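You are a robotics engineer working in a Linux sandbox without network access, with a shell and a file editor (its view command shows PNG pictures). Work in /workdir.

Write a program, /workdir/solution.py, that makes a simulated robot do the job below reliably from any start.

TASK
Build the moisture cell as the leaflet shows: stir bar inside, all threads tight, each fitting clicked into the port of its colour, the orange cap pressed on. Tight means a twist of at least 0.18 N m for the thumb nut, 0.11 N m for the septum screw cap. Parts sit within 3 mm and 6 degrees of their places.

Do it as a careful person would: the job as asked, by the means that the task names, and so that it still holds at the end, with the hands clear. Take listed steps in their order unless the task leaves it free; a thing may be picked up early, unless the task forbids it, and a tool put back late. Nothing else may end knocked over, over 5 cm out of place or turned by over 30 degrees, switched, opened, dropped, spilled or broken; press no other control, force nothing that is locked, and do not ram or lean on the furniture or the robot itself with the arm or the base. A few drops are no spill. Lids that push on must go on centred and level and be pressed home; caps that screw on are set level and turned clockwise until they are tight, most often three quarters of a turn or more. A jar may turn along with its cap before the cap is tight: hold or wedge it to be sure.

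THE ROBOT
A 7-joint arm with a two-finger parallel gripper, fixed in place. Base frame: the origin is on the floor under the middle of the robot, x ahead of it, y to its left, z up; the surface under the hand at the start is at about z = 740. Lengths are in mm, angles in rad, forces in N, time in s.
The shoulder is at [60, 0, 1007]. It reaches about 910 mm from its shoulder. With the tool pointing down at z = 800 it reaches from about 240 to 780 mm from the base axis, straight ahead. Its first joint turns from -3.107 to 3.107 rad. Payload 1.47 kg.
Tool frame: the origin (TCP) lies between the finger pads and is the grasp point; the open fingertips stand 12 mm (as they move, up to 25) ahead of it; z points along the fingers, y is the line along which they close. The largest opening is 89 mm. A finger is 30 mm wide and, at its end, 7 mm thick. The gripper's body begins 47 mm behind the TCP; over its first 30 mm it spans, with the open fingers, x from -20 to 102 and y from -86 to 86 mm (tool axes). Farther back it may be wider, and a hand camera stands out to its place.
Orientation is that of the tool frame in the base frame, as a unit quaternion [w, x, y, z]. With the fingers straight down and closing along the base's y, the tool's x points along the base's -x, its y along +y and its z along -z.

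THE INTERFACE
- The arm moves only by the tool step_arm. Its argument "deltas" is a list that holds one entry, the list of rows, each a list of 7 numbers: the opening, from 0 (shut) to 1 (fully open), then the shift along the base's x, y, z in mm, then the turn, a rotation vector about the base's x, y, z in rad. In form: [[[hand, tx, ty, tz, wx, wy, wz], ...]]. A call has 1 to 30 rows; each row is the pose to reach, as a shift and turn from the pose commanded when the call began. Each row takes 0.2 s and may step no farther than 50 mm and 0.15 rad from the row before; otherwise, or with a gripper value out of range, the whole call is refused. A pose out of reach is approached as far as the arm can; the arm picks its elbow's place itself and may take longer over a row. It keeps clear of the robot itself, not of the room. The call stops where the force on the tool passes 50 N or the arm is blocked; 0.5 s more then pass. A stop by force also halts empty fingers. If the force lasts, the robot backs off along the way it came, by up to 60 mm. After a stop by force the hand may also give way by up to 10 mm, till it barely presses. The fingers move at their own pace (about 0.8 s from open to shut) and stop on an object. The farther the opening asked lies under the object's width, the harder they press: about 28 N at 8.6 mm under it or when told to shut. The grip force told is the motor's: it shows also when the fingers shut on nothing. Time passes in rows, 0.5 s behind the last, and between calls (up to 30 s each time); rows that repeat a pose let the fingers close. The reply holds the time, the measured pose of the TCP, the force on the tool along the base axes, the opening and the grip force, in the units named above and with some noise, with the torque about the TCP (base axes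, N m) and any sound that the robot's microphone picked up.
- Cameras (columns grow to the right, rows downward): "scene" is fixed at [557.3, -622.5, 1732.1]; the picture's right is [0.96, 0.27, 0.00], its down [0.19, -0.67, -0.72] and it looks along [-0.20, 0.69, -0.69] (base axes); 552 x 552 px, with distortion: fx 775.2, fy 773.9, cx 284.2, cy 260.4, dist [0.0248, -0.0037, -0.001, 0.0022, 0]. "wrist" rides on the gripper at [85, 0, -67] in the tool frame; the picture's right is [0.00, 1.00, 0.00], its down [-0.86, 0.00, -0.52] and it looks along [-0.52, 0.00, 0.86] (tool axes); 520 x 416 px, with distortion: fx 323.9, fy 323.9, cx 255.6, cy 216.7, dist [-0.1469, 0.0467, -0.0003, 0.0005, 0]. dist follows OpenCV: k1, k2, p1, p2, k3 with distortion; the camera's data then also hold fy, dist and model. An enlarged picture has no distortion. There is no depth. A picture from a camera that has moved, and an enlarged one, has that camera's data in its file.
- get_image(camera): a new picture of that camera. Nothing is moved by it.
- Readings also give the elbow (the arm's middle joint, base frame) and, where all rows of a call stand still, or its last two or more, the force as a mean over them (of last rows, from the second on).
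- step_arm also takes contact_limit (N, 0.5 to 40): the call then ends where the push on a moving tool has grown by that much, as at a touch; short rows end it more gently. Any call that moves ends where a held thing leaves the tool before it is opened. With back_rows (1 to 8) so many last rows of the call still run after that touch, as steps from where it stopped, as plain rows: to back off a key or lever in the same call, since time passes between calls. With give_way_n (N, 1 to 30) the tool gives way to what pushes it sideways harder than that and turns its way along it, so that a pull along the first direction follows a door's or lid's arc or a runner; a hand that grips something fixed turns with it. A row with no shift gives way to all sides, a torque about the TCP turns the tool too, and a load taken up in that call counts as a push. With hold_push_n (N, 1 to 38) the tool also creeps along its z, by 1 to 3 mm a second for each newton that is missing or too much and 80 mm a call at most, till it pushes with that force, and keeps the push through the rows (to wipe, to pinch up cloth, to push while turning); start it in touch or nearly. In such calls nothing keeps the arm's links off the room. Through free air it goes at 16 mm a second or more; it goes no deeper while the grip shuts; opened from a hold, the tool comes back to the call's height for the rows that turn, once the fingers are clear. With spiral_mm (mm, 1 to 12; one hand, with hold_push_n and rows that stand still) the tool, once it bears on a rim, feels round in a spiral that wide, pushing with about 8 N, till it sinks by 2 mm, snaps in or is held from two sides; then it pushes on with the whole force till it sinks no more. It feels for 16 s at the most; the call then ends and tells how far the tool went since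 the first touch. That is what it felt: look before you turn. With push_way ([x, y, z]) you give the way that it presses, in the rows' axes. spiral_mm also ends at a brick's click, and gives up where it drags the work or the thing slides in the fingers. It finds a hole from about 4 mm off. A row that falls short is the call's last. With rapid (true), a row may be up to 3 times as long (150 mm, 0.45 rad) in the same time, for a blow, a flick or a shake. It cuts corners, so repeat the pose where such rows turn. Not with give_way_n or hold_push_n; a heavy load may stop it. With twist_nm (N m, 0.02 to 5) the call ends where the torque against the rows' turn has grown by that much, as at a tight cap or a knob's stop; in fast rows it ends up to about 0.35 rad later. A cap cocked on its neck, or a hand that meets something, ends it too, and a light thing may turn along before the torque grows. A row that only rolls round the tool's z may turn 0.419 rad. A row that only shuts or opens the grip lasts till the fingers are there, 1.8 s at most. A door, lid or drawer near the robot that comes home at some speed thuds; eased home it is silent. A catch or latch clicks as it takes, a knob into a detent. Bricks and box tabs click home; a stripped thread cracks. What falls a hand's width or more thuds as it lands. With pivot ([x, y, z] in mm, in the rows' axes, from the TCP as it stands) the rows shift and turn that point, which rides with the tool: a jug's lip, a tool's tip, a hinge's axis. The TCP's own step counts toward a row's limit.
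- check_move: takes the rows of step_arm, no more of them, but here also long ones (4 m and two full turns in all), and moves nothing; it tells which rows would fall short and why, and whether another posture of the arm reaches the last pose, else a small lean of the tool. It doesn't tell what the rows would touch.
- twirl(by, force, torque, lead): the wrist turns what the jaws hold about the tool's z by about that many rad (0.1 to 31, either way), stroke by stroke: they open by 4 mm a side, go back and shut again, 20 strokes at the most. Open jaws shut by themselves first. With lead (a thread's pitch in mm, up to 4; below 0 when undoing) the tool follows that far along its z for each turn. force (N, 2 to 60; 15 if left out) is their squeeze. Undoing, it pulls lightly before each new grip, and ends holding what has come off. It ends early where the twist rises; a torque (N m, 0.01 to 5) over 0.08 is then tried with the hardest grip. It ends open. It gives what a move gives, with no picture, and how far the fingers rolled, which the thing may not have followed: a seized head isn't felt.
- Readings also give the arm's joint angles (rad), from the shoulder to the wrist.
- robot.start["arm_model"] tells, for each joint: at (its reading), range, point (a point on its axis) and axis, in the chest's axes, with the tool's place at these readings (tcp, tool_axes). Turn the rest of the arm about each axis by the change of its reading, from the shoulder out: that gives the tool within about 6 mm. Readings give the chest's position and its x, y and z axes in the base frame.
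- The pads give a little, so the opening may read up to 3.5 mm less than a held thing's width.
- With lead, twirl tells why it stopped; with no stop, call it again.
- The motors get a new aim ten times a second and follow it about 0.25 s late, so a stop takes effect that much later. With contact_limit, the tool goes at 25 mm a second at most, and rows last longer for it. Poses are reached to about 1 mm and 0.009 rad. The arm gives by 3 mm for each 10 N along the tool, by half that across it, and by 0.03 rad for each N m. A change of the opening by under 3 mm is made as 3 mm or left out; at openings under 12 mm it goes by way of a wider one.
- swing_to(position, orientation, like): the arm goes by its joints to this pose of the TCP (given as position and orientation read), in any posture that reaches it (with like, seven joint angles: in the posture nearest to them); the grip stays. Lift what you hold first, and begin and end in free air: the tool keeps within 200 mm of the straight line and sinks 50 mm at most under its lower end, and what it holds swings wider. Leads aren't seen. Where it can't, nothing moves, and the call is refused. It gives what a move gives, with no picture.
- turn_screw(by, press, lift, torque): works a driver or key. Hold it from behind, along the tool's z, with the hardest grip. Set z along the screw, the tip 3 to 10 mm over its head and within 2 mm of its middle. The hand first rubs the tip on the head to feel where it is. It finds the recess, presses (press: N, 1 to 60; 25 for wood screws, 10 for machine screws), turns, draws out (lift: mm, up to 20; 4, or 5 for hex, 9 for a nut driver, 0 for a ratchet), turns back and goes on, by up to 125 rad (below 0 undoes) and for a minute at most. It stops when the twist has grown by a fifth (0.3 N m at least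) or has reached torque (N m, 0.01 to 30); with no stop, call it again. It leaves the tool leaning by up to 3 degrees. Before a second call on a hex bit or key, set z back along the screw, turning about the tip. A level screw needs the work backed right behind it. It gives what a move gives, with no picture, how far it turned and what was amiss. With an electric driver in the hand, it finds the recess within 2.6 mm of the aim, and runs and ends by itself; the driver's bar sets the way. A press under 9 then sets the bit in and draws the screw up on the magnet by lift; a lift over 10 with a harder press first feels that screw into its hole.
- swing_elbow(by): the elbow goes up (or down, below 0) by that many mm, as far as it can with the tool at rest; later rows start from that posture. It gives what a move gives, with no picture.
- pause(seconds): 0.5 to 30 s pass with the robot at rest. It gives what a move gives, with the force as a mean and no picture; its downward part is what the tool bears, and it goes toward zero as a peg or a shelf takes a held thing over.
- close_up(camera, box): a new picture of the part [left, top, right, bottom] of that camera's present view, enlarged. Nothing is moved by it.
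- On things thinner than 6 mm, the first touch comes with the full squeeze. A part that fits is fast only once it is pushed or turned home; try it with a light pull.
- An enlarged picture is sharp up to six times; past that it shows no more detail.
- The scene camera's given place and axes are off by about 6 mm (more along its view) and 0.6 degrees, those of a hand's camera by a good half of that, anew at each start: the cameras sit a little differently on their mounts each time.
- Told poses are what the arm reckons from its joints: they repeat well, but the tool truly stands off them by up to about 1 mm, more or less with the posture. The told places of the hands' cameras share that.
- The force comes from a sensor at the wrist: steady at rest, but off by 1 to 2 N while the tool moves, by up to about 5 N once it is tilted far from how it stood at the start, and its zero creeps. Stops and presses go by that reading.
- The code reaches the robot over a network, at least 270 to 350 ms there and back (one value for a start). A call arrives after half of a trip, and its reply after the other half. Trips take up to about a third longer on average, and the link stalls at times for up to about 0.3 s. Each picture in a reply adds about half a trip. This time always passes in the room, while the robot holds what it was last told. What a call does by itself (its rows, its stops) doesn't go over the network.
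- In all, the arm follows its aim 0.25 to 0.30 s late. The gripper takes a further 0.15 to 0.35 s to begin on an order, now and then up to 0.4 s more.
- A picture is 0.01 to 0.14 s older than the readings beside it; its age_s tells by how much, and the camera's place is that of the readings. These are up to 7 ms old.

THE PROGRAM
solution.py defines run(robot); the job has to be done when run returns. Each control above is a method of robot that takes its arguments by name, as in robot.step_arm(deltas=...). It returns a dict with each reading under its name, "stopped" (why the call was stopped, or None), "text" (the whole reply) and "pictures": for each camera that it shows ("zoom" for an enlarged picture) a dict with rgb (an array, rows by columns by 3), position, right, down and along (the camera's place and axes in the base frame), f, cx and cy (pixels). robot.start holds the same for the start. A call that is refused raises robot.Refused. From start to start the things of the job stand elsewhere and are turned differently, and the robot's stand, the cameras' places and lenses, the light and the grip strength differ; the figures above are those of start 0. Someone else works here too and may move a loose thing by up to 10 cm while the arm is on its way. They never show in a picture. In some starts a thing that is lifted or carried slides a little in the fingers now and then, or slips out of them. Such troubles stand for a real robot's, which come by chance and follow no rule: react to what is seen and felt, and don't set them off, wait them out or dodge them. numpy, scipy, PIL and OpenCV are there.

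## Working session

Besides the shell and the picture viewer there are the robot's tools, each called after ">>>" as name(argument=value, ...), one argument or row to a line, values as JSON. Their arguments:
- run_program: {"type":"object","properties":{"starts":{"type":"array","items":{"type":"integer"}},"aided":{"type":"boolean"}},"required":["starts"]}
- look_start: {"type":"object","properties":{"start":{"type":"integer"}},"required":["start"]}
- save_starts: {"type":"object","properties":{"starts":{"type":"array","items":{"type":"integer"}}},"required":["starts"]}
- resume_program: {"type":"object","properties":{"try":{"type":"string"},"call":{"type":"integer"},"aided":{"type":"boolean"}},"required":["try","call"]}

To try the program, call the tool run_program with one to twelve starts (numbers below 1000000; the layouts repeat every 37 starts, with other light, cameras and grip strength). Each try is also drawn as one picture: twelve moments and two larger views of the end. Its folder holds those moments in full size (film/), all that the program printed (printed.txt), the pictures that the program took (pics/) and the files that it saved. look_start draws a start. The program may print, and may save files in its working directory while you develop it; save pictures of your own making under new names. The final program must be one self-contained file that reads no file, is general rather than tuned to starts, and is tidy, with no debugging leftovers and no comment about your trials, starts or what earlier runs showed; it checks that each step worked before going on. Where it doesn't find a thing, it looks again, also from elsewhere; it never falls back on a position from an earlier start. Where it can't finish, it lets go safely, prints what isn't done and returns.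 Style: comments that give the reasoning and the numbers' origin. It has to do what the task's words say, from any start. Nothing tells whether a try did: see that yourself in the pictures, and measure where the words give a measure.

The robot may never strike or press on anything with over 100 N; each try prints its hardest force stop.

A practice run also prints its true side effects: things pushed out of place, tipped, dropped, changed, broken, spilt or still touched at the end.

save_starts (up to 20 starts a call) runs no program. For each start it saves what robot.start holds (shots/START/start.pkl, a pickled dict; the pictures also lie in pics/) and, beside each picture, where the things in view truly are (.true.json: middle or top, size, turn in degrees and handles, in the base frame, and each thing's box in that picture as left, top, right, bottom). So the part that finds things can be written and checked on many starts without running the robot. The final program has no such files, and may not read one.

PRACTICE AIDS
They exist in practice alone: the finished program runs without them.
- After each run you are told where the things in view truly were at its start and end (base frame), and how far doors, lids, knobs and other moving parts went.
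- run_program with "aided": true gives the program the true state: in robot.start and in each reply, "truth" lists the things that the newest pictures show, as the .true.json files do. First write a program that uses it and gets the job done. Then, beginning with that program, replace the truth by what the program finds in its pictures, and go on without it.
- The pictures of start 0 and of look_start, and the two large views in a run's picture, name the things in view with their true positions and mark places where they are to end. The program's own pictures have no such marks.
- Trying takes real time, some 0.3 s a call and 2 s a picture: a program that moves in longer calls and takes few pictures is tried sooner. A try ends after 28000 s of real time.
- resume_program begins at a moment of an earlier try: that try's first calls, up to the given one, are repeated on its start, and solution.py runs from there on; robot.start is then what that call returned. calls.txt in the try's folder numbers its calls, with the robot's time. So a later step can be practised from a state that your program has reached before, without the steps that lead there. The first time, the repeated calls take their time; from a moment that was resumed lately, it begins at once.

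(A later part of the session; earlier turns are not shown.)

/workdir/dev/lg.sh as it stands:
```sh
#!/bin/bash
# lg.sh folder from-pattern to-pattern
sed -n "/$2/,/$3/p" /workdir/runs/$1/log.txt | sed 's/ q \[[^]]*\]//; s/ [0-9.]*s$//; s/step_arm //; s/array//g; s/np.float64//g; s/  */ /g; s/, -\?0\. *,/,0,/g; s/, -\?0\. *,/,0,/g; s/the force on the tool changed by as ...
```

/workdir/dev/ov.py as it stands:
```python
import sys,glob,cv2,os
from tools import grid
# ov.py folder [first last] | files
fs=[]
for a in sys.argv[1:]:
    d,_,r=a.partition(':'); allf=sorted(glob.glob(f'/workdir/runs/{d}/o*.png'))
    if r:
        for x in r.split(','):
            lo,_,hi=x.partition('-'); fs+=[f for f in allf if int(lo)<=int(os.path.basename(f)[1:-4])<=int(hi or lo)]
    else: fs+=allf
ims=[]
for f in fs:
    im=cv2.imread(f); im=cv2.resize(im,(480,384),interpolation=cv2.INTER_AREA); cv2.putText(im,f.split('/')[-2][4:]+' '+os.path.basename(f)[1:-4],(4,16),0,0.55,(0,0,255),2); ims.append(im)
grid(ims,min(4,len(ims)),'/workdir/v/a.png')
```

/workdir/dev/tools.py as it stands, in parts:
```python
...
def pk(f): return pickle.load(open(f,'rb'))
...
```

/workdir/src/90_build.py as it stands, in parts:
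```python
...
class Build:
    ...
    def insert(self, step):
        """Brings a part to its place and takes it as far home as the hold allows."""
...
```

```bash
cd /workdir; lg(){ dev/lg.sh "$@" | sed 's/stopped in row \([0-9]*\): LIMIT.*/LIM\1/' | cut -c1-175; }; lg 012_start0 'DONE stir' 'DONE seal' | grep -E '^#|close_up|spiral'; echo; lg 012_start4 'DONE septum screw' '# touch' | grep -E '^#|swing|REFUSED'
```

```text
# DONE stir bar
# plan seal ring ((2.8), (2.395147713612942e-09), ([ 0.,0, -1.]), ([ 0. , 40.7, 6.8]))
78 close_up None
# inspect seal ring [0.33 0.01 0. ] 0.9 0.75
89 close_up None
# in hand [0.19 0.02 3.19] [ 0. 0.01 -0. ] 0.16
# sight glass cell [0.68 0.71 0.03] 0.68
# touch 9.49 [-0.6 0. 0.1]
93 (2, ([0.,0,0,0,0,0, 0.]), {'hold_push_n': 8, 'spiral_mm': 3, 'push_way': [0, 0, -1]}) t 193.0 p [346.3, 346.3, 877.5] F [-1.21, -0.87, 7.33] T [0.09, 0.04, 0.02] w 10.9 27.
# spiral 8.83 [-1.21 -0.87 7.33] 
97 close_up None
# in hand [ 0.52 -0.06 -0.08] [-0.01 0. 0. ] 0.19
# sight glass cell [1.48 0.21 0.1 ] 0.65
# touch 9.17 [-0.6 -0.4 -0.1]
101 (2, ([0.,0,0,0,0,0, 0.]), {'hold_push_n': 8, 'spiral_mm': 3, 'push_way': [0, 0, -1]}) t 219.2 p [347.0, 347.2, 878.0] F [-1.14, -0.98, 7.47] T [-0.01, -0.12, 0.02] w 10.9 
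# spiral 9.07 [-1.14 -0.98 7.47] 
105 close_up None
# in hand [ 0.3 -0.09 0.25] [-0. 0.01 0. ] 0.15
# sight glass cell [0.43 0.25 0.07] 0.71
# touch 9.22 [-0.3 -0.2 0. ]
108 (2, ([0.,0,0,0,0,0, 0.]), {'hold_push_n': 8, 'spiral_mm': 3, 'push_way': [0, 0, -1]}) t 244.3 p [344.8, 346.1, 877.4] F [-1.04, -1.01, 7.29] T [0.11, 0.06, 0.02] w 10.9 28
# spiral 8.48 [-1.04 -1.01 7.29] 
# TROUBLE the seal ring does not go in
114 close_up None
# in hand [ 0.03 -0. 0.02] [-0. -0.01 -0. ] 0.05
# plan seal ring ((2.8), (2.394276673718167e-09), ([ 0.,0, -1.]), ([ 0. , 40.7, 6.8]))
124 close_up None
# inspect seal ring [-3.09 -0.46 0. ] 0.04 0.0
# find seal ring 0.79
# plan seal ring ((2.8), (2.458447453564266e-09), ([ 0.,0, -1.]), ([ 0. , 40.7, 6.8]))
130 close_up None
# inspect seal ring [0.52 0.26 0. ] 0.88 0.76
139 close_up None
# in hand [-0.19 0.11 -0.11] [-0. -0. 0.] 0.78
# sight glass cell [1.07 0.8 0.09] 0.7
# touch 0.18 [-0.7 0.1 0.3]
145 close_up None
# sight glass cell [ 0.71 0.36 -0.06] 0.62
# on cell seal ring [-0.16 -0.47 -0.57] [0.77 0.77 0.08 0.05 0.03]
# DONE seal ring

# DONE septum screw cap
# plan drying tube ((3.1876165323917847), (2.3216035604466292e-09), ([ 1.,0, -0.]), ([ 1.,0, 56.]))
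163 swing_to {} t 370.0 p [682.1, 296.2, 889.2] F [0.5, -0.1, 0.5] T [0.03, 0.07, 0.0] w 36.0 0.0 dq 0.01
164 swing_to {} t 371.2 p [681.6, 296.0, 819.5] F [0.6, 0.4, 0.2] T [-0.05, 0.06, 0.0] w 36.0 0.1 dq 0.01
# inspect drying tube [-1.25 -0.12 0. ] 0.7 0.59
173 swing_to {} t 383.8 p [680.4, 296.5, 942.5] F [0.9, -0.2, 0.6] T [0.04, 0.12, 0.0] w 20.8 28.1 dq 0.01
173 swing_to REFUSED swing_to was refused: it found no way there; nothing moved
# TROUBLE swing_to was refused: it found no way there; nothing moved
175 swing_to {} t 387.6 p [681.5, 297.2, 799.6] F [0.6, -0.2, 0.1] T [0.02, 0.09, 0.0] w 20.8 27.9 dq 0.01
# in hand [ 0.15 0.04 -0.84] [-0. -0.01 0. ] 0.72
# plan drying tube ((3.1876165323917847), (2.3381780163921973e-09), ([ 1.,0, -0.]), ([ 1.,0, 56.]))
186 swing_to {} t 402.5 p [681.0, 297.0, 819.7] F [0.6, -0.5, 0.3] T [0.08, 0.07, 0.0] w 34.8 0.1 dq 0.01
# inspect drying tube [0.28 2.61 0. ] 0.67 0.58
192 swing_to {} t 411.8 p [680.4, 299.1, 942.6] F [0.6, -0.1, 0.2] T [0.03, 0.08, 0.0] w 20.4 27.2 dq 0.01
192 swing_to REFUSED swing_to was refused: it found no way there; nothing moved
# TROUBLE swing_to was refused: it found no way there; nothing moved
194 swing_to {} t 415.7 p [681.2, 299.7, 801.0] F [1.3, 0.0, 0.6] T [0.02, 0.17, 0.0] w 20.4 28.4 dq 0.01
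# in hand [0.04 0.21 2.22] [-0. 0.05 0. ] 0.68
# plan drying tube ((3.1876165323917847), (2.3136238442712127e-09), ([ 1.,0, -0.]), ([ 1.,0, 56.]))
202 swing_to {} t 427.7 p [681.3, 299.3, 820.3] F [1.0, 0.2, 0.4] T [-0.01, 0.13, -0.01] w 34.8 0.0 dq 0.01
# inspect drying tube [-0.67 -2.08 0. ] 0.53 0.54
209 swing_to {} t 438.3 p [680.2, 297.3, 944.1] F [1.1, 0.0, 0.3] T [0.01, 0.16, 0.0] w 20.8 28.0 dq 0.01
210 swing_to {} t 443.0 p [483.1, 374.7, 1108.7] F [2.7, 2.2, 0.4] T [0.08, 0.04, -0.59] w 20.8 27.9 dq 0.02
211 swing_to {} t 444.3 p [483.6, 373.5, 968.2] F [2.6, 1.7, 0.1] T [0.07, 0.02, -0.53] w 20.8 28.1 dq 0.02
# in hand [-0.67 0.03 0.44] [-0. -0. 0.] 0.66
# sight lid [0.61 0.06 0.02] 0.68
# touch 10.8 [2.7 2. 2. ]
```

```bash
cd /workdir; grep -E '^(238|229) ' runs/012_start0/log.txt | cut -c100-600; grep -E '^264 ' runs/012_start4/log.txt | cut -c150-700; ls runs/012_start4/film; cd dev; python ov.py 012_start0:78,89,97,114,240,242 012_start4:257,269; cp ../v/a.png ../v/b.png; python - <<'EOF'
from tools import *
fs=sorted(glob.glob('/workdir/runs/012_start4/film/*'))
f=[x for x in fs if '579' in x or '08' in os.path.basename(x)[:3]]
print(f)
EOF
```

```text
: 24}) t 523.3 p [410.6, 375.8, 911.2] F [-1.2, -0.4, 1.9] T [0.1, 0.23, -0.07] w 20.1 27.8 stopped in row 19: the force on the tool changed by as much as was asked; the commanded pose now lies on the row's line, as far along as the tool got 26.4s
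t 543.7 p [397.9, 399.3, 947.0] F [-0.4, -0.6, 3.9] T [-0.02, -0.1, -0.02] w 0.0 22.8 stopped in row 28: the force on the tool changed by as much as was asked; the commanded pose now lies on the row's line, as far along as the tool got 49.6s
0.15, -1.96, 8.05] T [-0.34, 0.11, 0.04] w 15.9 27.9 the tool went since the first touch: [0.7, 1.9, -0.1] 152.1s
00_0s.png
01_25s.png
02_79s.png
03_103s.png
04_148s.png
05_201s.png
06_279s.png
07_404s.png
08_579s.png
09_720s.png
10_944s.png
11_1031s.png
['/workdir/runs/012_start4/film/08_579s.png']
```

View /workdir/v/b.png

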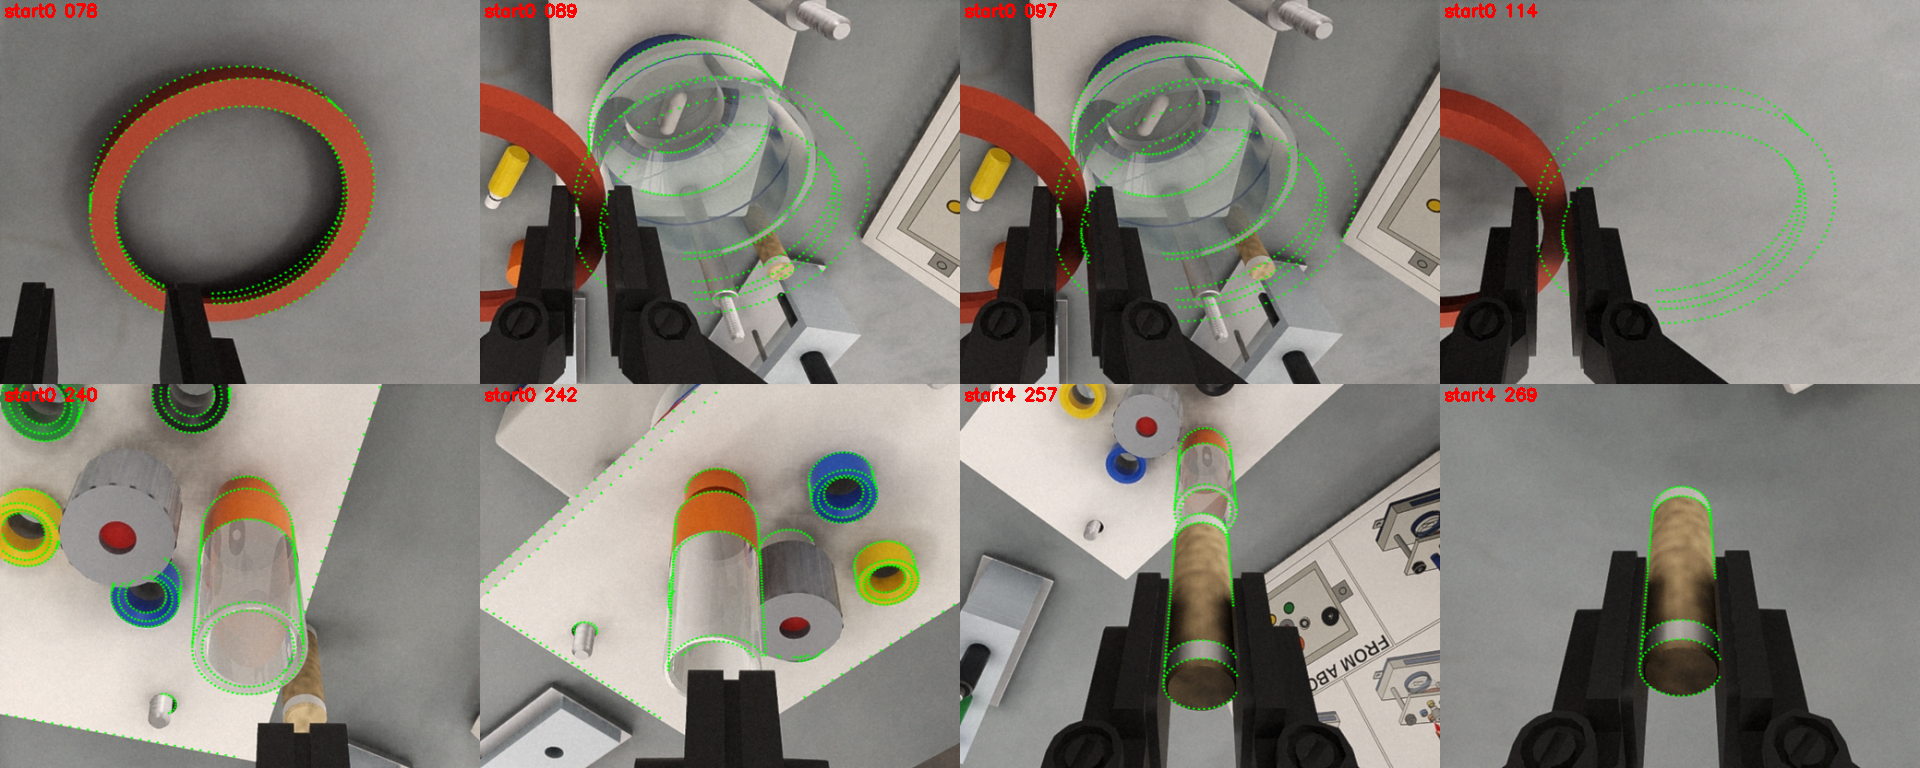

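```bash
cd /workdir; lg(){ dev/lg.sh "$@" | sed 's/stopped in row \([0-9]*\): LIMIT.*/LIM\1/' | cut -c1-175; }; lg 012_start0 'DONE stir' '# touch'; python - <<'EOF'
import sys; sys.path.insert(0,'/workdir/dev')
from tools import *
for n in (78,89):
    P=pk(f'/workdir/runs/012_start0/p{n:03d}.pkl'); print(n,[(t['centre']) for t in P['truth'] if t['name']=='seal ring'])
for n in (240,257,269,281):
    P=pk(f'/workdir/runs/012_start4/p{n:03d}.pkl') if os.path.exists(f'/workdir/runs/012_start4/p{n:03d}.pkl') else None
    if P: print(n,[(t['name'],t['centre'],t['tilt']) for t in P['truth'] if t['name'] in('cell lid','drying tube')])
im=cv2.imread('/workdir/runs/012_start4/film/08_579s.png'); print(im.shape)
cv2.imwrite('/workdir/v/a.png',cv2.resize(im[100:330,220:450],None,fx=3,fy=3,interpolation=cv2.INTER_CUBIC))
EOF
grep -B3 -A1 REFUSED runs/012_start4/log.txt | grep -o ' q \[.*dq' | head -3;  grep -E '^21[01] ' runs/012_start4/log.txt | grep -o ' q \[.*dq'
```

```text
# DONE stir bar
# plan seal ring ((2.8), (2.395147713612942e-09), ([ 0.,0, -1.]), ([ 0. , 40.7, 6.8]))
74 (2, ([0.29,0,0,0,0,0, 0. ]), {}) t 148.3 p [402.6, 345.0, 920.0] F [-0.56, 0.24, -0.56] T [-0.01, -0.04, -0.02] w 25.7 0.1
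75 swing_to {} t 150.3 p [330.6, 527.9, 915.6] F [-0.3, 0.0, -0.6] T [0.01, -0.04, 0.0] w 25.7 0.0 dq 0.05
76 swing_to {} t 152.2 p [159.1, 676.0, 900.9] F [-0.1, 0.3, -0.6] T [-0.03, -0.03, -0.01] w 25.7 0.0 dq 0.06
77 swing_to {} t 153.5 p [159.1, 675.1, 831.3] F [-0.2, -0.1, -0.7] T [0.01, -0.03, 0.01] w 25.7 0.0 dq 0.07
78 close_up None
# inspect seal ring [0.33 0.01 0. ] 0.9 0.75
79 (2, ([ 0.29, 0.62, 0.65, -30.38,0,0, 0. ]), {}) t 155.4 p [159.9, 676.5, 800.6] F [-0.2, 0.0, -0.5] T [-0.01, -0.02, 0.0] w 25.7 0.0
80 (1, ([ 0.29, -0.14, -0.6 , 0.25,0,0, 0. ]), {}) t 156.5 p [160.0, 676.5, 800.8] F [-0.1, 0.1, -0.5] T [-0.01, -0.03, 0.0] w 25.7 0.0
81 (1, ([ 0.29, -0.22, -0.6 , 0.09,0,0, 0. ]), {}) t 157.6 p [159.6, 675.1, 800.6] F [-0.3, 0.0, -0.4] T [0.0, -0.04, 0.0] w 25.7 0.0
82 (6, ([ 0.29,0,0, -29.68,0,0, 0. ]), {'cl': 4.0}) t 159.7 p [159.8, 675.2, 771.2] F [-0.3, 0.1, -0.4] T [-0.01, -0.05, -0.01] w 25.7 0.1
83 (2, ([0.,0,0,0,0,0, 0.]), {}) t 161.6 p [159.8, 675.0, 771.1] F [-0.33, 0.07, -0.35] T [0.01, -0.04, 0.0] w 10.9 27.8
84 (1, ([ 0.,0,0, 30.,0,0, 0.]), {}) t 162.9 p [160.1, 675.3, 801.7] F [-0.4, 0.2, 0.0] T [-0.03, -0.07, 0.0] w 10.9 27.3
85 swing_to {} t 164.9 p [297.1, 536.4, 929.4] F [-0.3, 0.4, -0.7] T [-0.06, -0.05, 0.0] w 10.9 28.4 dq 0.04
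86 swing_to {} t 167.4 p [343.7, 345.6, 993.1] F [-0.3, 0.2, -0.7] T [-0.02, -0.07, 0.01] w 10.9 28.3 dq 0.07
87 swing_to {} t 169.5 p [343.3, 344.4, 923.1] F [-0.3, 0.1, -0.5] T [-0.01, -0.05, 0.0] w 10.9 28.2 dq 0.06
88 (2, ([ 0. , 0.36, 0.12, -30. ,0,0, 0. ]), {}) t 170.8 p [343.9, 344.8, 892.7] F [-0.5, -0.1, -0.5] T [0.01, -0.1, 0.0] w 10.9 27.7
89 close_up None
# in hand [0.19 0.02 3.19] [ 0. 0.01 -0. ] 0.16
# sight glass cell [0.68 0.71 0.03] 0.68
90 (1, ([ 0. , 0.43, 0.44, -11.6 ,0,0, 0. ]), {}) t 172.8 p [344.3, 344.7, 882.0] F [-0.3, 0.1, -0.7] T [0.0, -0.06, 0.0] w 10.9 28.2
91 (1, ([ 0. , 0.26, 0.07, -0.82,0,0, 0. ]), {}) t 173.9 p [344.6, 345.0, 880.6] F [-0.5, 0.0, -0.7] T [0.01, -0.07, 0.0] w 10.9 27.8
92 (6, ([ 0. ,0,0, -13.59,0,0, 0. ]), {'cl': 4.0}) t 175.6 p [345.0, 345.3, 878.5] F [-0.6, 0.0, 0.1] T [-0.01, -0.07, -0.01] w 10.9 28.1 LIM4
# touch 9.49 [-0.6 0. 0.1]
78 [[132.0, 706.0, 746.0]]
89 [[315.0, 316.0, 868.0]]
257 [('cell lid', [479.0, 339.0, 864.0], 0), ('drying tube', [499.0, 359.0, 886.0], 1)]
269 [('cell lid', [406.0, 246.0, 754.0], 0), ('drying tube', [427.0, 266.0, 775.0], 1)]
281 [('cell lid', [406.0, 246.0, 754.0], 0), ('drying tube', [427.0, 266.0, 775.0], 1)]
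(400, 640, 3)
 q [0.445, 0.915, 0.005, 0.749, -0.005, 1.48, 0.578] dq
 q [0.447, 0.909, 0.005, 0.759, -0.007, 1.47, 0.581] dq
 q [1.222, 0.557, -0.045, 1.48, -1.368, 1.913, 2.066] dq
 q [1.203, 0.757, -0.03, 1.525, -1.295, 1.854, 2.32] dq
```

View /workdir/v/a.png

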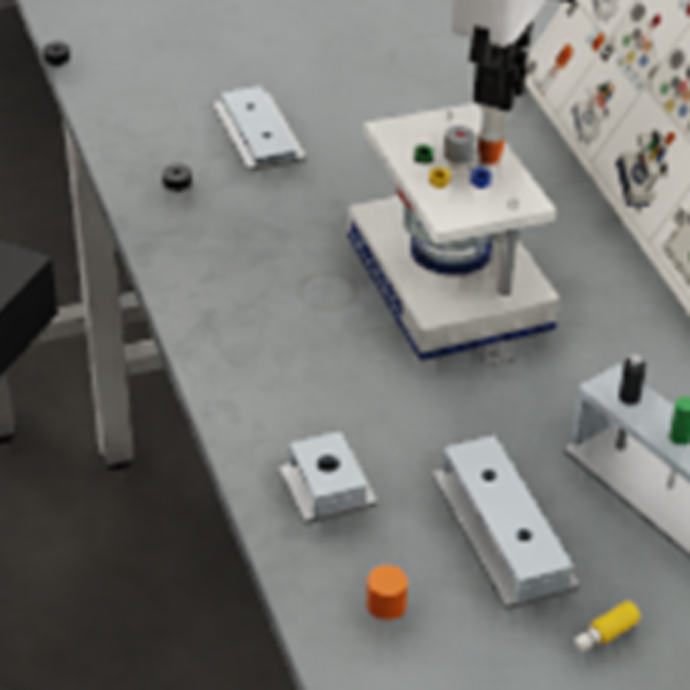

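```bash
cd /workdir && wc -l src/* dev/*.py && cat src/10_geometry* src/30_kit*
```

```text
   212 src/10_geometry.py
   283 src/20_vision.py
   134 src/30_kit.py
   244 src/40_arm.py
   150 src/50_bench.py
   157 src/60_finding.py
   221 src/70_grasps.py
   211 src/80_eyes.py
   160 src/85_hands.py
   282 src/90_build.py
     5 dev/build.py
    27 dev/c1.py
    17 dev/c2.py
    87 dev/dry.py
    24 dev/e1.py
    22 dev/e2.py
    34 dev/e3.py
    56 dev/hook.py
    12 dev/k1.py
    10 dev/lay.py
    32 dev/lay2.py
    20 dev/m1.py
    32 dev/m2.py
    20 dev/m2h.py
    30 dev/m3.py
    16 dev/m4.py
    19 dev/m5.py
    38 dev/m6.py
    36 dev/metro.py
     9 dev/mkworlds.py
    14 dev/mont.py
    14 dev/ov.py
    22 dev/rect.py
    10 dev/t1.py
    14 dev/t10.py
    22 dev/t11.py
     6 dev/t2.py
    39 dev/t3.py
     8 dev/t4.py
    15 dev/t5.py
    23 dev/t6.py
    14 dev/t7.py
    38 dev/t8.py
     8 dev/t9.py
    54 dev/tools.py
    14 dev/w.py
    53 dev/x1.py
    24 dev/x2.py
    61 dev/x_lib.py
    29 dev/y1.py
     1 dev/y2.py
  3083 total
import contextlib
import functools
import itertools
import math

import cv2
import numpy as np
from scipy import ndimage
from scipy.spatial.transform import Rotation

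EX, EY, UP = np.eye(3)


# ---------------------------------------------------------------- geometry

def unit(v):
    v = np.asarray(v, float)
    return v / np.maximum(np.linalg.norm(v, axis=-1, keepdims=True), 1e-12)


def norm(v):
    return float(np.linalg.norm(v))


def wrap(angle):
    return (angle + math.pi) % (2 * math.pi) - math.pi


def turn(rotvec):
    return cv2.Rodrigues(np.asarray(rotvec, float))[0]


def rotvec_of(R):
    return Rotation.from_matrix(R).as_rotvec()


def heading(angle):
    return np.array([math.cos(angle), math.sin(angle), 0.0])


def bearing(v):
    return math.atan2(v[1], v[0])


def angle_between(a, b):
    return math.atan2(norm(np.cross(a, b)), float(np.dot(a, b)))


def shortest_turn(a, b):
    """The smallest rotation that takes direction a to direction b."""
    return turn(unit(np.cross(a, b)) * angle_between(a, b))


class Pose:
    """A rigid placement: R holds the frame's axes as columns, p is its origin."""

    def __init__(self, p=(0, 0, 0), R=None):
        self.p = np.array(p, float)
        self.R = np.eye(3) if R is None else np.array(R, float)

    def __call__(self, points):
        return np.asarray(points, float) @ self.R.T + self.p

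    def __mul__(self, other):
        return Pose(self(other.p), self.R @ other.R)

    def local(self, points):
        return (np.asarray(points, float) - self.p) @ self.R

    def inverse(self):
        return Pose(-self.p @ self.R, self.R.T)

    def shifted(self, shift):
        return Pose(self.p + shift, self.R)

    def turned(self, R, about):
        return Pose(about + R @ (self.p - about), R @ self.R)

    @property
    def axis(self):
        return self.R[:, 2]

    @property
    def yaw(self):
        return bearing(self.R[:, 0])


def upright(p, yaw=0.0):
    return Pose(p, turn(UP * yaw))


class Lathe:
    """A solid of revolution about its z: outer and inner outlines as (height, radius), rising.

    A clear one hides nothing; on a smooth one the bends of the outline don't show as rims."""

    def __init__(self, outer, inner=None, at=(0, 0, 0), clear=False, smooth=False):
        self.outer = np.array(outer, float)
        self.inner = None if inner is None else np.array(inner, float)
        self.at = np.array(at, float)
        self.clear, self.smooth = clear, smooth
        self.low, self.high = self.outer[0, 0], self.outer[-1, 0]
        self.radius = self.outer[:, 1].max()

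    def edges(self, eye, spacing):
        """Points and tangents of the rims and of the flanks that the eye sees edge-on."""
        eye = eye - self.at
        points, tangents = [], []
        for h, r in [*(self.outer[[0, -1]] if self.smooth else self.outer), *(() if self.inner is None else self.inner)]:
            n = int(np.clip(2 * math.pi * r / spacing, 12, 120))
            a = (np.arange(n) + 0.5) * 2 * math.pi / n
            points.append(np.column_stack([r * np.cos(a), r * np.sin(a), np.full(n, h)]))
            tangents.append(np.column_stack([-np.sin(a), np.cos(a), np.zeros(n)]))
        for (h0, r0), (h1, r1) in zip(self.outer, self.outer[1:]):
            if h1 - h0 < 2.5 and not self.smooth:
                continue
            cosine = (r0 + (r1 - r0) / (h1 - h0) * (eye[2] - h0)) / max(math.hypot(*eye[:2]), 1e-6)
            if abs(cosine) < 1:
                n = int(np.clip((h1 - h0) / spacing, 2, 40))
                for side in (-1, 1):
                    out = heading(bearing(eye) + side * math.acos(cosine))
                    a, b = out * r0 + UP * h0, out * r1 + UP * h1
                    points.append(a + np.outer((np.arange(n) + 0.5) / n, b - a))
                    tangents.append(np.tile(unit(b - a), (n, 1)))
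        return np.vstack(points) + self.at, np.vstack(tangents)

    def holds(self, points, margin):
        q = points - self.at
        h, r = q[..., 2], np.hypot(q[..., 0], q[..., 1])
        inside = (h > self.low + margin) & (h < self.high - margin)
        inside &= r < np.interp(h, *self.outer.T) - margin
        if self.inner is not None:
            inside &= r > np.interp(h, *self.inner.T, left=-1, right=-1) + margin
        return inside

    def distance(self, points):
        """Distance to the stack of cylinders that enclose the outer outline."""
        q = points - self.at
        h, r = q[..., 2], np.hypot(q[..., 0], q[..., 1])
        best = np.full(h.shape, np.inf)
        for (h0, r0), (h1, r1) in zip(self.outer, self.outer[1:]):
            if h1 > h0:
                a, b = r - max(r0, r1), np.maximum(h0 - h, h - h1)
                best = np.minimum(best, np.hypot(np.maximum(a, 0), np.maximum(b, 0))
                                  + np.minimum(np.maximum(a, b), 0))
        return best

    def corners(self):
        r = self.radius
        return np.array(list(itertools.product((-r, r), (-r, r), (self.low, self.high)))) + self.at


class Block:
    """A box, given by its spans along x, y and z."""
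    clear = False

    def __init__(self, x, y, z):
        self.spans = np.array([sorted(x), sorted(y), sorted(z)], float)
        self.middle = self.spans.mean(1)
        self.half = (self.spans[:, 1] - self.spans[:, 0]) / 2

    def edges(self, eye, spacing):
        points, tangents = [], []
        for k in range(3):
            i, j = (k + 1) % 3, (k + 2) % 3
            n = int(min(2 * self.half[k] / spacing, 40))
            for a, b in itertools.product(self.spans[i], self.spans[j]):
                line = np.zeros((n, 3))
                line[:, k] = self.spans[k, 0] + (np.arange(n) + 0.5) / max(n, 1) * 2 * self.half[k]
                line[:, i], line[:, j] = a, b
                points.append(line)
                tangents.append(np.tile(np.eye(3)[k], (n, 1)))
        return np.vstack(points), np.vstack(tangents)

    def holds(self, points, margin):
        return (np.abs(points - self.middle) < self.half - margin).all(-1)

    def distance(self, points):
        d = np.abs(points - self.middle) - self.half
        return np.linalg.norm(np.maximum(d, 0), axis=-1) + np.minimum(d.max(-1), 0)

    def corners(self):
        return np.array(list(itertools.product(*self.spans)))


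def hidden(points, eye, solids):
    """Which of the points an opaque solid hides from the eye (all in the solids' frame)."""
    rays = unit(eye - points)
    covered = np.zeros(len(points), bool)
    for solid in solids:
        if solid.clear:
            continue
        # Walk each ray only over the stretch where it crosses the solid's bounding box.
        corners = solid.corners()
        with np.errstate(divide='ignore', invalid='ignore'):
            a, b = (corners[0] - points) / rays, (corners[-1] - points) / rays
        enter = np.maximum(np.nanmax(np.minimum(a, b), axis=1), 0.3)
        leave = np.minimum(np.nanmin(np.maximum(a, b), axis=1), np.linalg.norm(eye - points, axis=1))
        k = np.flatnonzero((leave > enter) & ~covered)
        if len(k):
            share = np.linspace(0, 1, 40) ** 1.5
            steps = enter[k, None] + (leave - enter)[k, None] * share
            covered[k] = solid.holds(points[k, None] + steps[..., None] * rays[k, None], 0.05).any(1)
    return covered


def outline(solids, pose, eye, spacing):
    """The edge points and tangents of a thing, in its own frame, that it doesn't hide itself."""
    own_eye = pose.local(eye)
    points, tangents = (np.vstack(column) for column in zip(*(solid.edges(own_eye, spacing) for solid in solids)))
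    keep = ~hidden(points, own_eye, solids)
    return points[keep], tangents[keep]


# ---------------------------------------------------------------- the kit
# Sizes are in mm, measured on the parts in calibrated close-ups. A part's z is its axis and
# its origin the middle of the end that is lowest in the finished cell.

class Kind:
    """A sort of thing.

    bands: its coloured faces, the most telling colour first.
    grip: width, lowest and highest point of the stretch that the pads may take.
    rests: the ways in which it is looked for on the bench.
    period: the turn about its axis after which it looks the same; 0 if it is round."""

    def __init__(self, name, solids, bands=(), grip=None, rests=('upright',), period=0.0):
        self.name, self.solids, self.grip, self.rests, self.period = name, solids, grip, rests, period
        self.skin = [np.concatenate(column) for column in zip(*bands)]
        corners = np.vstack([solid.corners() for solid in solids])
        self.hull = Block(*zip(corners.min(0), corners.max(0)))
        self.middle = self.hull.middle
        self.height = corners[:, 2].max()
        self.radius = np.abs(corners[:, :2]).max()


class Thing:
    """One object in the room; its pose is None while its place is unknown."""

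    def __init__(self, kind, pose=None):
        self.kind, self.pose = kind, pose

    @property
    def middle(self):
        return self.pose(self.kind.middle)


def band(colour, first, last, at=(0, 0, 0)):
    """Spots of one colour on a round face that runs between two (height, radius)."""
    rings = np.linspace(first, last, 2 + int(math.dist(first, last) / 9))
    spots = np.array([heading(a) * r + UP * h + at for h, r in rings for a in np.arange(10) * math.pi / 5])
    return np.full(len(spots), colour), spots


def mark(h, r, x=0.0, y=0.0):
    """A circle that shows in pictures but hides nothing: the rim of a hole."""
    return Lathe([(h, r)], at=(x, y, 0), clear=True)


def stand(name, half_length, height, hole, hole_places):
    solids = [Block((-half_length, half_length), (-28, 28), (0, 3)),
              Block((-half_length, half_length), (-20, 20), (3, height))]
    bands = [band('pale', (height, 12), (height, 15), EX * x) for x in (18 - half_length, half_length - 18)]
    return Kind(name, solids + [mark(height, hole, x) for x in hole_places], bands, period=math.pi)


PLUG = [(0, 3.3), (2, 5), (9, 5), (11, 5), (16, 5)]
PLUG_LENGTH = 16.0


def fitting(name, colour, tail=0.0, tail_radius=0.0, nub=False):
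    """A ribbed head (16 across, 34 long) over a plug with a black ring, and a tail under that."""
    shape = PLUG + [(16, 8.05), (49, 8.05), (50, 7.1)] + ([(50, 4), (56, 4)] if nub else [])
    shape = ([(0, tail_radius), (tail, tail_radius)] if tail else []) + [(h + tail, r) for h, r in shape]
    bands = [band(colour, (tail + 19, 8.05), (tail + 47, 8.05)),
             band('light', (tail + 56, 2), (tail + 56, 1)) if nub else band(colour, (tail + 50, 5), (tail + 50, 2))]
    rests = ('racked', 'lying') if tail else ('lying', 'upright', 'inverted')
    return Kind(name, [Lathe(shape)], bands, (16.1, tail + 16, tail + 49), rests)


STUDS = [np.array([x, 20.0, 0.0]) for x in (-64, 64)]
BASE_TOP, STUD_SHOULDER, STUD_TOP = 35.0, 110.0, 129.2
BASE_SINK = 0.5  # a fit of the ring and the studs puts the base this much higher than a touch does
BASE_MARKS = [Lathe([(BASE_TOP, 33.9), (45.5, 33.9)], [(BASE_TOP, 28.9), (43.5, 28.9), (45.5, 30.9)])] + [
    Lathe([(BASE_TOP, 5.95), (STUD_SHOULDER, 5.95), (STUD_SHOULDER, 2.95), (STUD_TOP - 1, 2.95), (STUD_TOP, 2)],
          at=stud) for stud in STUDS]
BASE = Kind('base', [Block((-85, 85), (-60, 60), (0, BASE_TOP - BASE_SINK)), Block((-101, 101), (-10, 10), (0, 3))]
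            + BASE_MARKS, [band('blue', (45, 31), (45, 32))], period=2 * math.pi)

# The five ports stand on a circle of 28 mm, counter-clockwise from the side of the stud holes.
LID_TOP, PORT_TOP, NECK_TOP = 10.0, 18.0, 28.0
PORTS = {colour: heading(math.radians(90 + 72 * k)) * 28
         for k, colour in enumerate(('orange', 'black', 'green', 'yellow', 'blue'))}
LID = Kind('lid', [Block((-78, 78), (-50, 50), (0, LID_TOP)),
                   Lathe([(LID_TOP, 8), (NECK_TOP - 1, 8), (NECK_TOP, 7)], [(NECK_TOP - 1.2, 4.25), (NECK_TOP, 5.6)])]
           + [Lathe([(LID_TOP, 8.35), (PORT_TOP, 8.35)], [(PORT_TOP - 1.5, 5.05), (PORT_TOP, 6.65)], port)
              for port in PORTS.values()]
           + [mark(LID_TOP, 3.5, *stud[:2]) for stud in STUDS],
           [band(colour, (PORT_TOP, 7), (PORT_TOP, 7.2), PORTS[colour])
            for colour in ('green', 'yellow', 'blue', 'orange', 'black')],
           (16, PORT_TOP - 0.2, NECK_TOP - 1), period=2 * math.pi)

GLASS_FLOOR = 4.0
ANY_WAY = ('upright', 'inverted', 'lying')
# What shows through the glass is bent, so it counts as opaque; the rim at 49.7 is its blue line.
GLASS = Kind('glass cell', [Lathe([(0, 27), (16, 27), (34.2, 42), (49.7, 42), (72, 42)],
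                                  [(6, 23.5), (17.8, 23.5), (34, 38.5), (72, 38.5)])], grip=(84, 42.8, 72))
# Many a bright edge looks like the bar, so the darker ground on all its sides counts as well.
BAR_GROUND = np.array([(0, y, h) for y in (-9, 9) for h in np.linspace(-3, 28, 7)] + [(0, 0, -6), (0, 0, 31)] * 3)
BAR = Kind('stir bar', [Lathe([(0.1, 1), (1.2, 2.9), (4, 4), (21, 4), (23.8, 2.9), (24.9, 1)], smooth=True)],
           [band('white', (3.5, 4), (21.5, 4)), (np.full(len(BAR_GROUND), 'dim'), BAR_GROUND)], (8, 3, 22), ('lying',))
RING = Kind('seal ring', [Lathe([(0, 46.5), (12, 46.5)], [(0, 43), (9, 43), (9, 38), (12, 38)])],
            [band('brick', (12, 41), (12, 44))], (11.6, 4.8, 12))
NUT = Kind('thumb nut', [Lathe([(0, 7.75), (5, 7.75), (5, 13.05), (16, 13.05)], [(0, 3.3), (16, 3.3)])],
           [band('dark', (16, 10.5), (16, 6)), band('black', (7, 13.05), (14, 13.05)),
            band('dark', (5, 9), (5, 11))], (26.2, 6.8, 16), ANY_WAY)
SEPTUM = Kind('septum', [Lathe([(0, 3.5), (0.7, 4.2), (8, 4.2), (8, 7.5), (16, 7.5), (17, 6.5)])],
              [band('red', (10, 7.5), (15, 7.5)), band('red', (17, 5), (17, 2)), band('red', (2, 4.2), (7, 4.2))],
              (15, 8, 16), ANY_WAY)
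SCREW_CAP = Kind('septum screw cap', [Lathe([(0, 12), (20.5, 12)], [(0, 8.5), (18, 8.5), (18, 4), (20.5, 4)])],
                 [band('light', (20.5, 9.5), (20.5, 6.5)), band('grey', (3, 12), (18, 12)),
                  band('black', (20.5, 2), (20.5, 1))], (24.2, 3.8, 20.5), ANY_WAY)
TUBE = Kind('drying tube', [Lathe(PLUG + [(16, 10.5), (32, 10.5), (66, 10.35)]), mark(66, 8.55)],
            [band('orange', (19, 10.5), (29, 10.5)), band('light', (36, 10.35), (62, 10.35))],
            (20.8, 16, 66), ('lying', 'upright', 'inverted'))
SIEVE = Kind('sieve cartridge', [Lathe([(0.8, 8), (5.8, 8), (51.8, 8), (56.8, 8)])],
             [band('tan', (9, 8), (49, 8)), band('tan', (56.8, 5.5), (56.8, 2))], (16, 1, 57), ('upright', 'lying'))
CAP = Kind('orange cap', [Lathe([(0, 13.5), (25, 13.5)])],
           [band('orange', (3, 13.5), (22, 13.5)), band('orange', (25, 11), (25, 3))], (27, 3.8, 25), ANY_WAY)
STOPPER = fitting('port stopper', 'yellow')
ELECTRODE = fitting('electrode', 'black', 36, 3, nub=True)
DRAIN = fitting('drain tube', 'green', 36, 2)
DOSER = fitting('dosing tip', 'blue', 36, 2)

# In the order in which they are looked for: what is found can't be mistaken for a later, plainer part.
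PARTS = [LID, RING, DRAIN, DOSER, ELECTRODE, STOPPER, TUBE, CAP, SIEVE, SEPTUM, GLASS, NUT, NUT, SCREW_CAP, BAR]

RACK_TOP = 64.0
STANDS = [stand('rack', 81, RACK_TOP, 8, ()), stand('stopper stand', 66, 28, 5.65, (-30, 30)),
          stand('septum stand', 56, 14, 4.8, (-25, 25)), stand('sieve stand', 28.5, 26, 8.75, (0,))]

# The leaflet is a board 420 wide whose top leans 145 back at a height of 265; its origin is the
# middle of its foot. As an obstacle it is a flight of steps that encloses the board and its prop.
LEAFLET_LEAN = Pose((0, 0, 0), turn(-EX * math.atan2(145, 265)))
LEAFLET_FACE = [Block((-210.5, 210.5), (0, 1), (0, 302))]
LEAFLET = Kind('leaflet', [Block((-212, 212), (h * 145 / 265 - 2, 192), (0, h + 19)) for h in range(0, 265, 19)])
```

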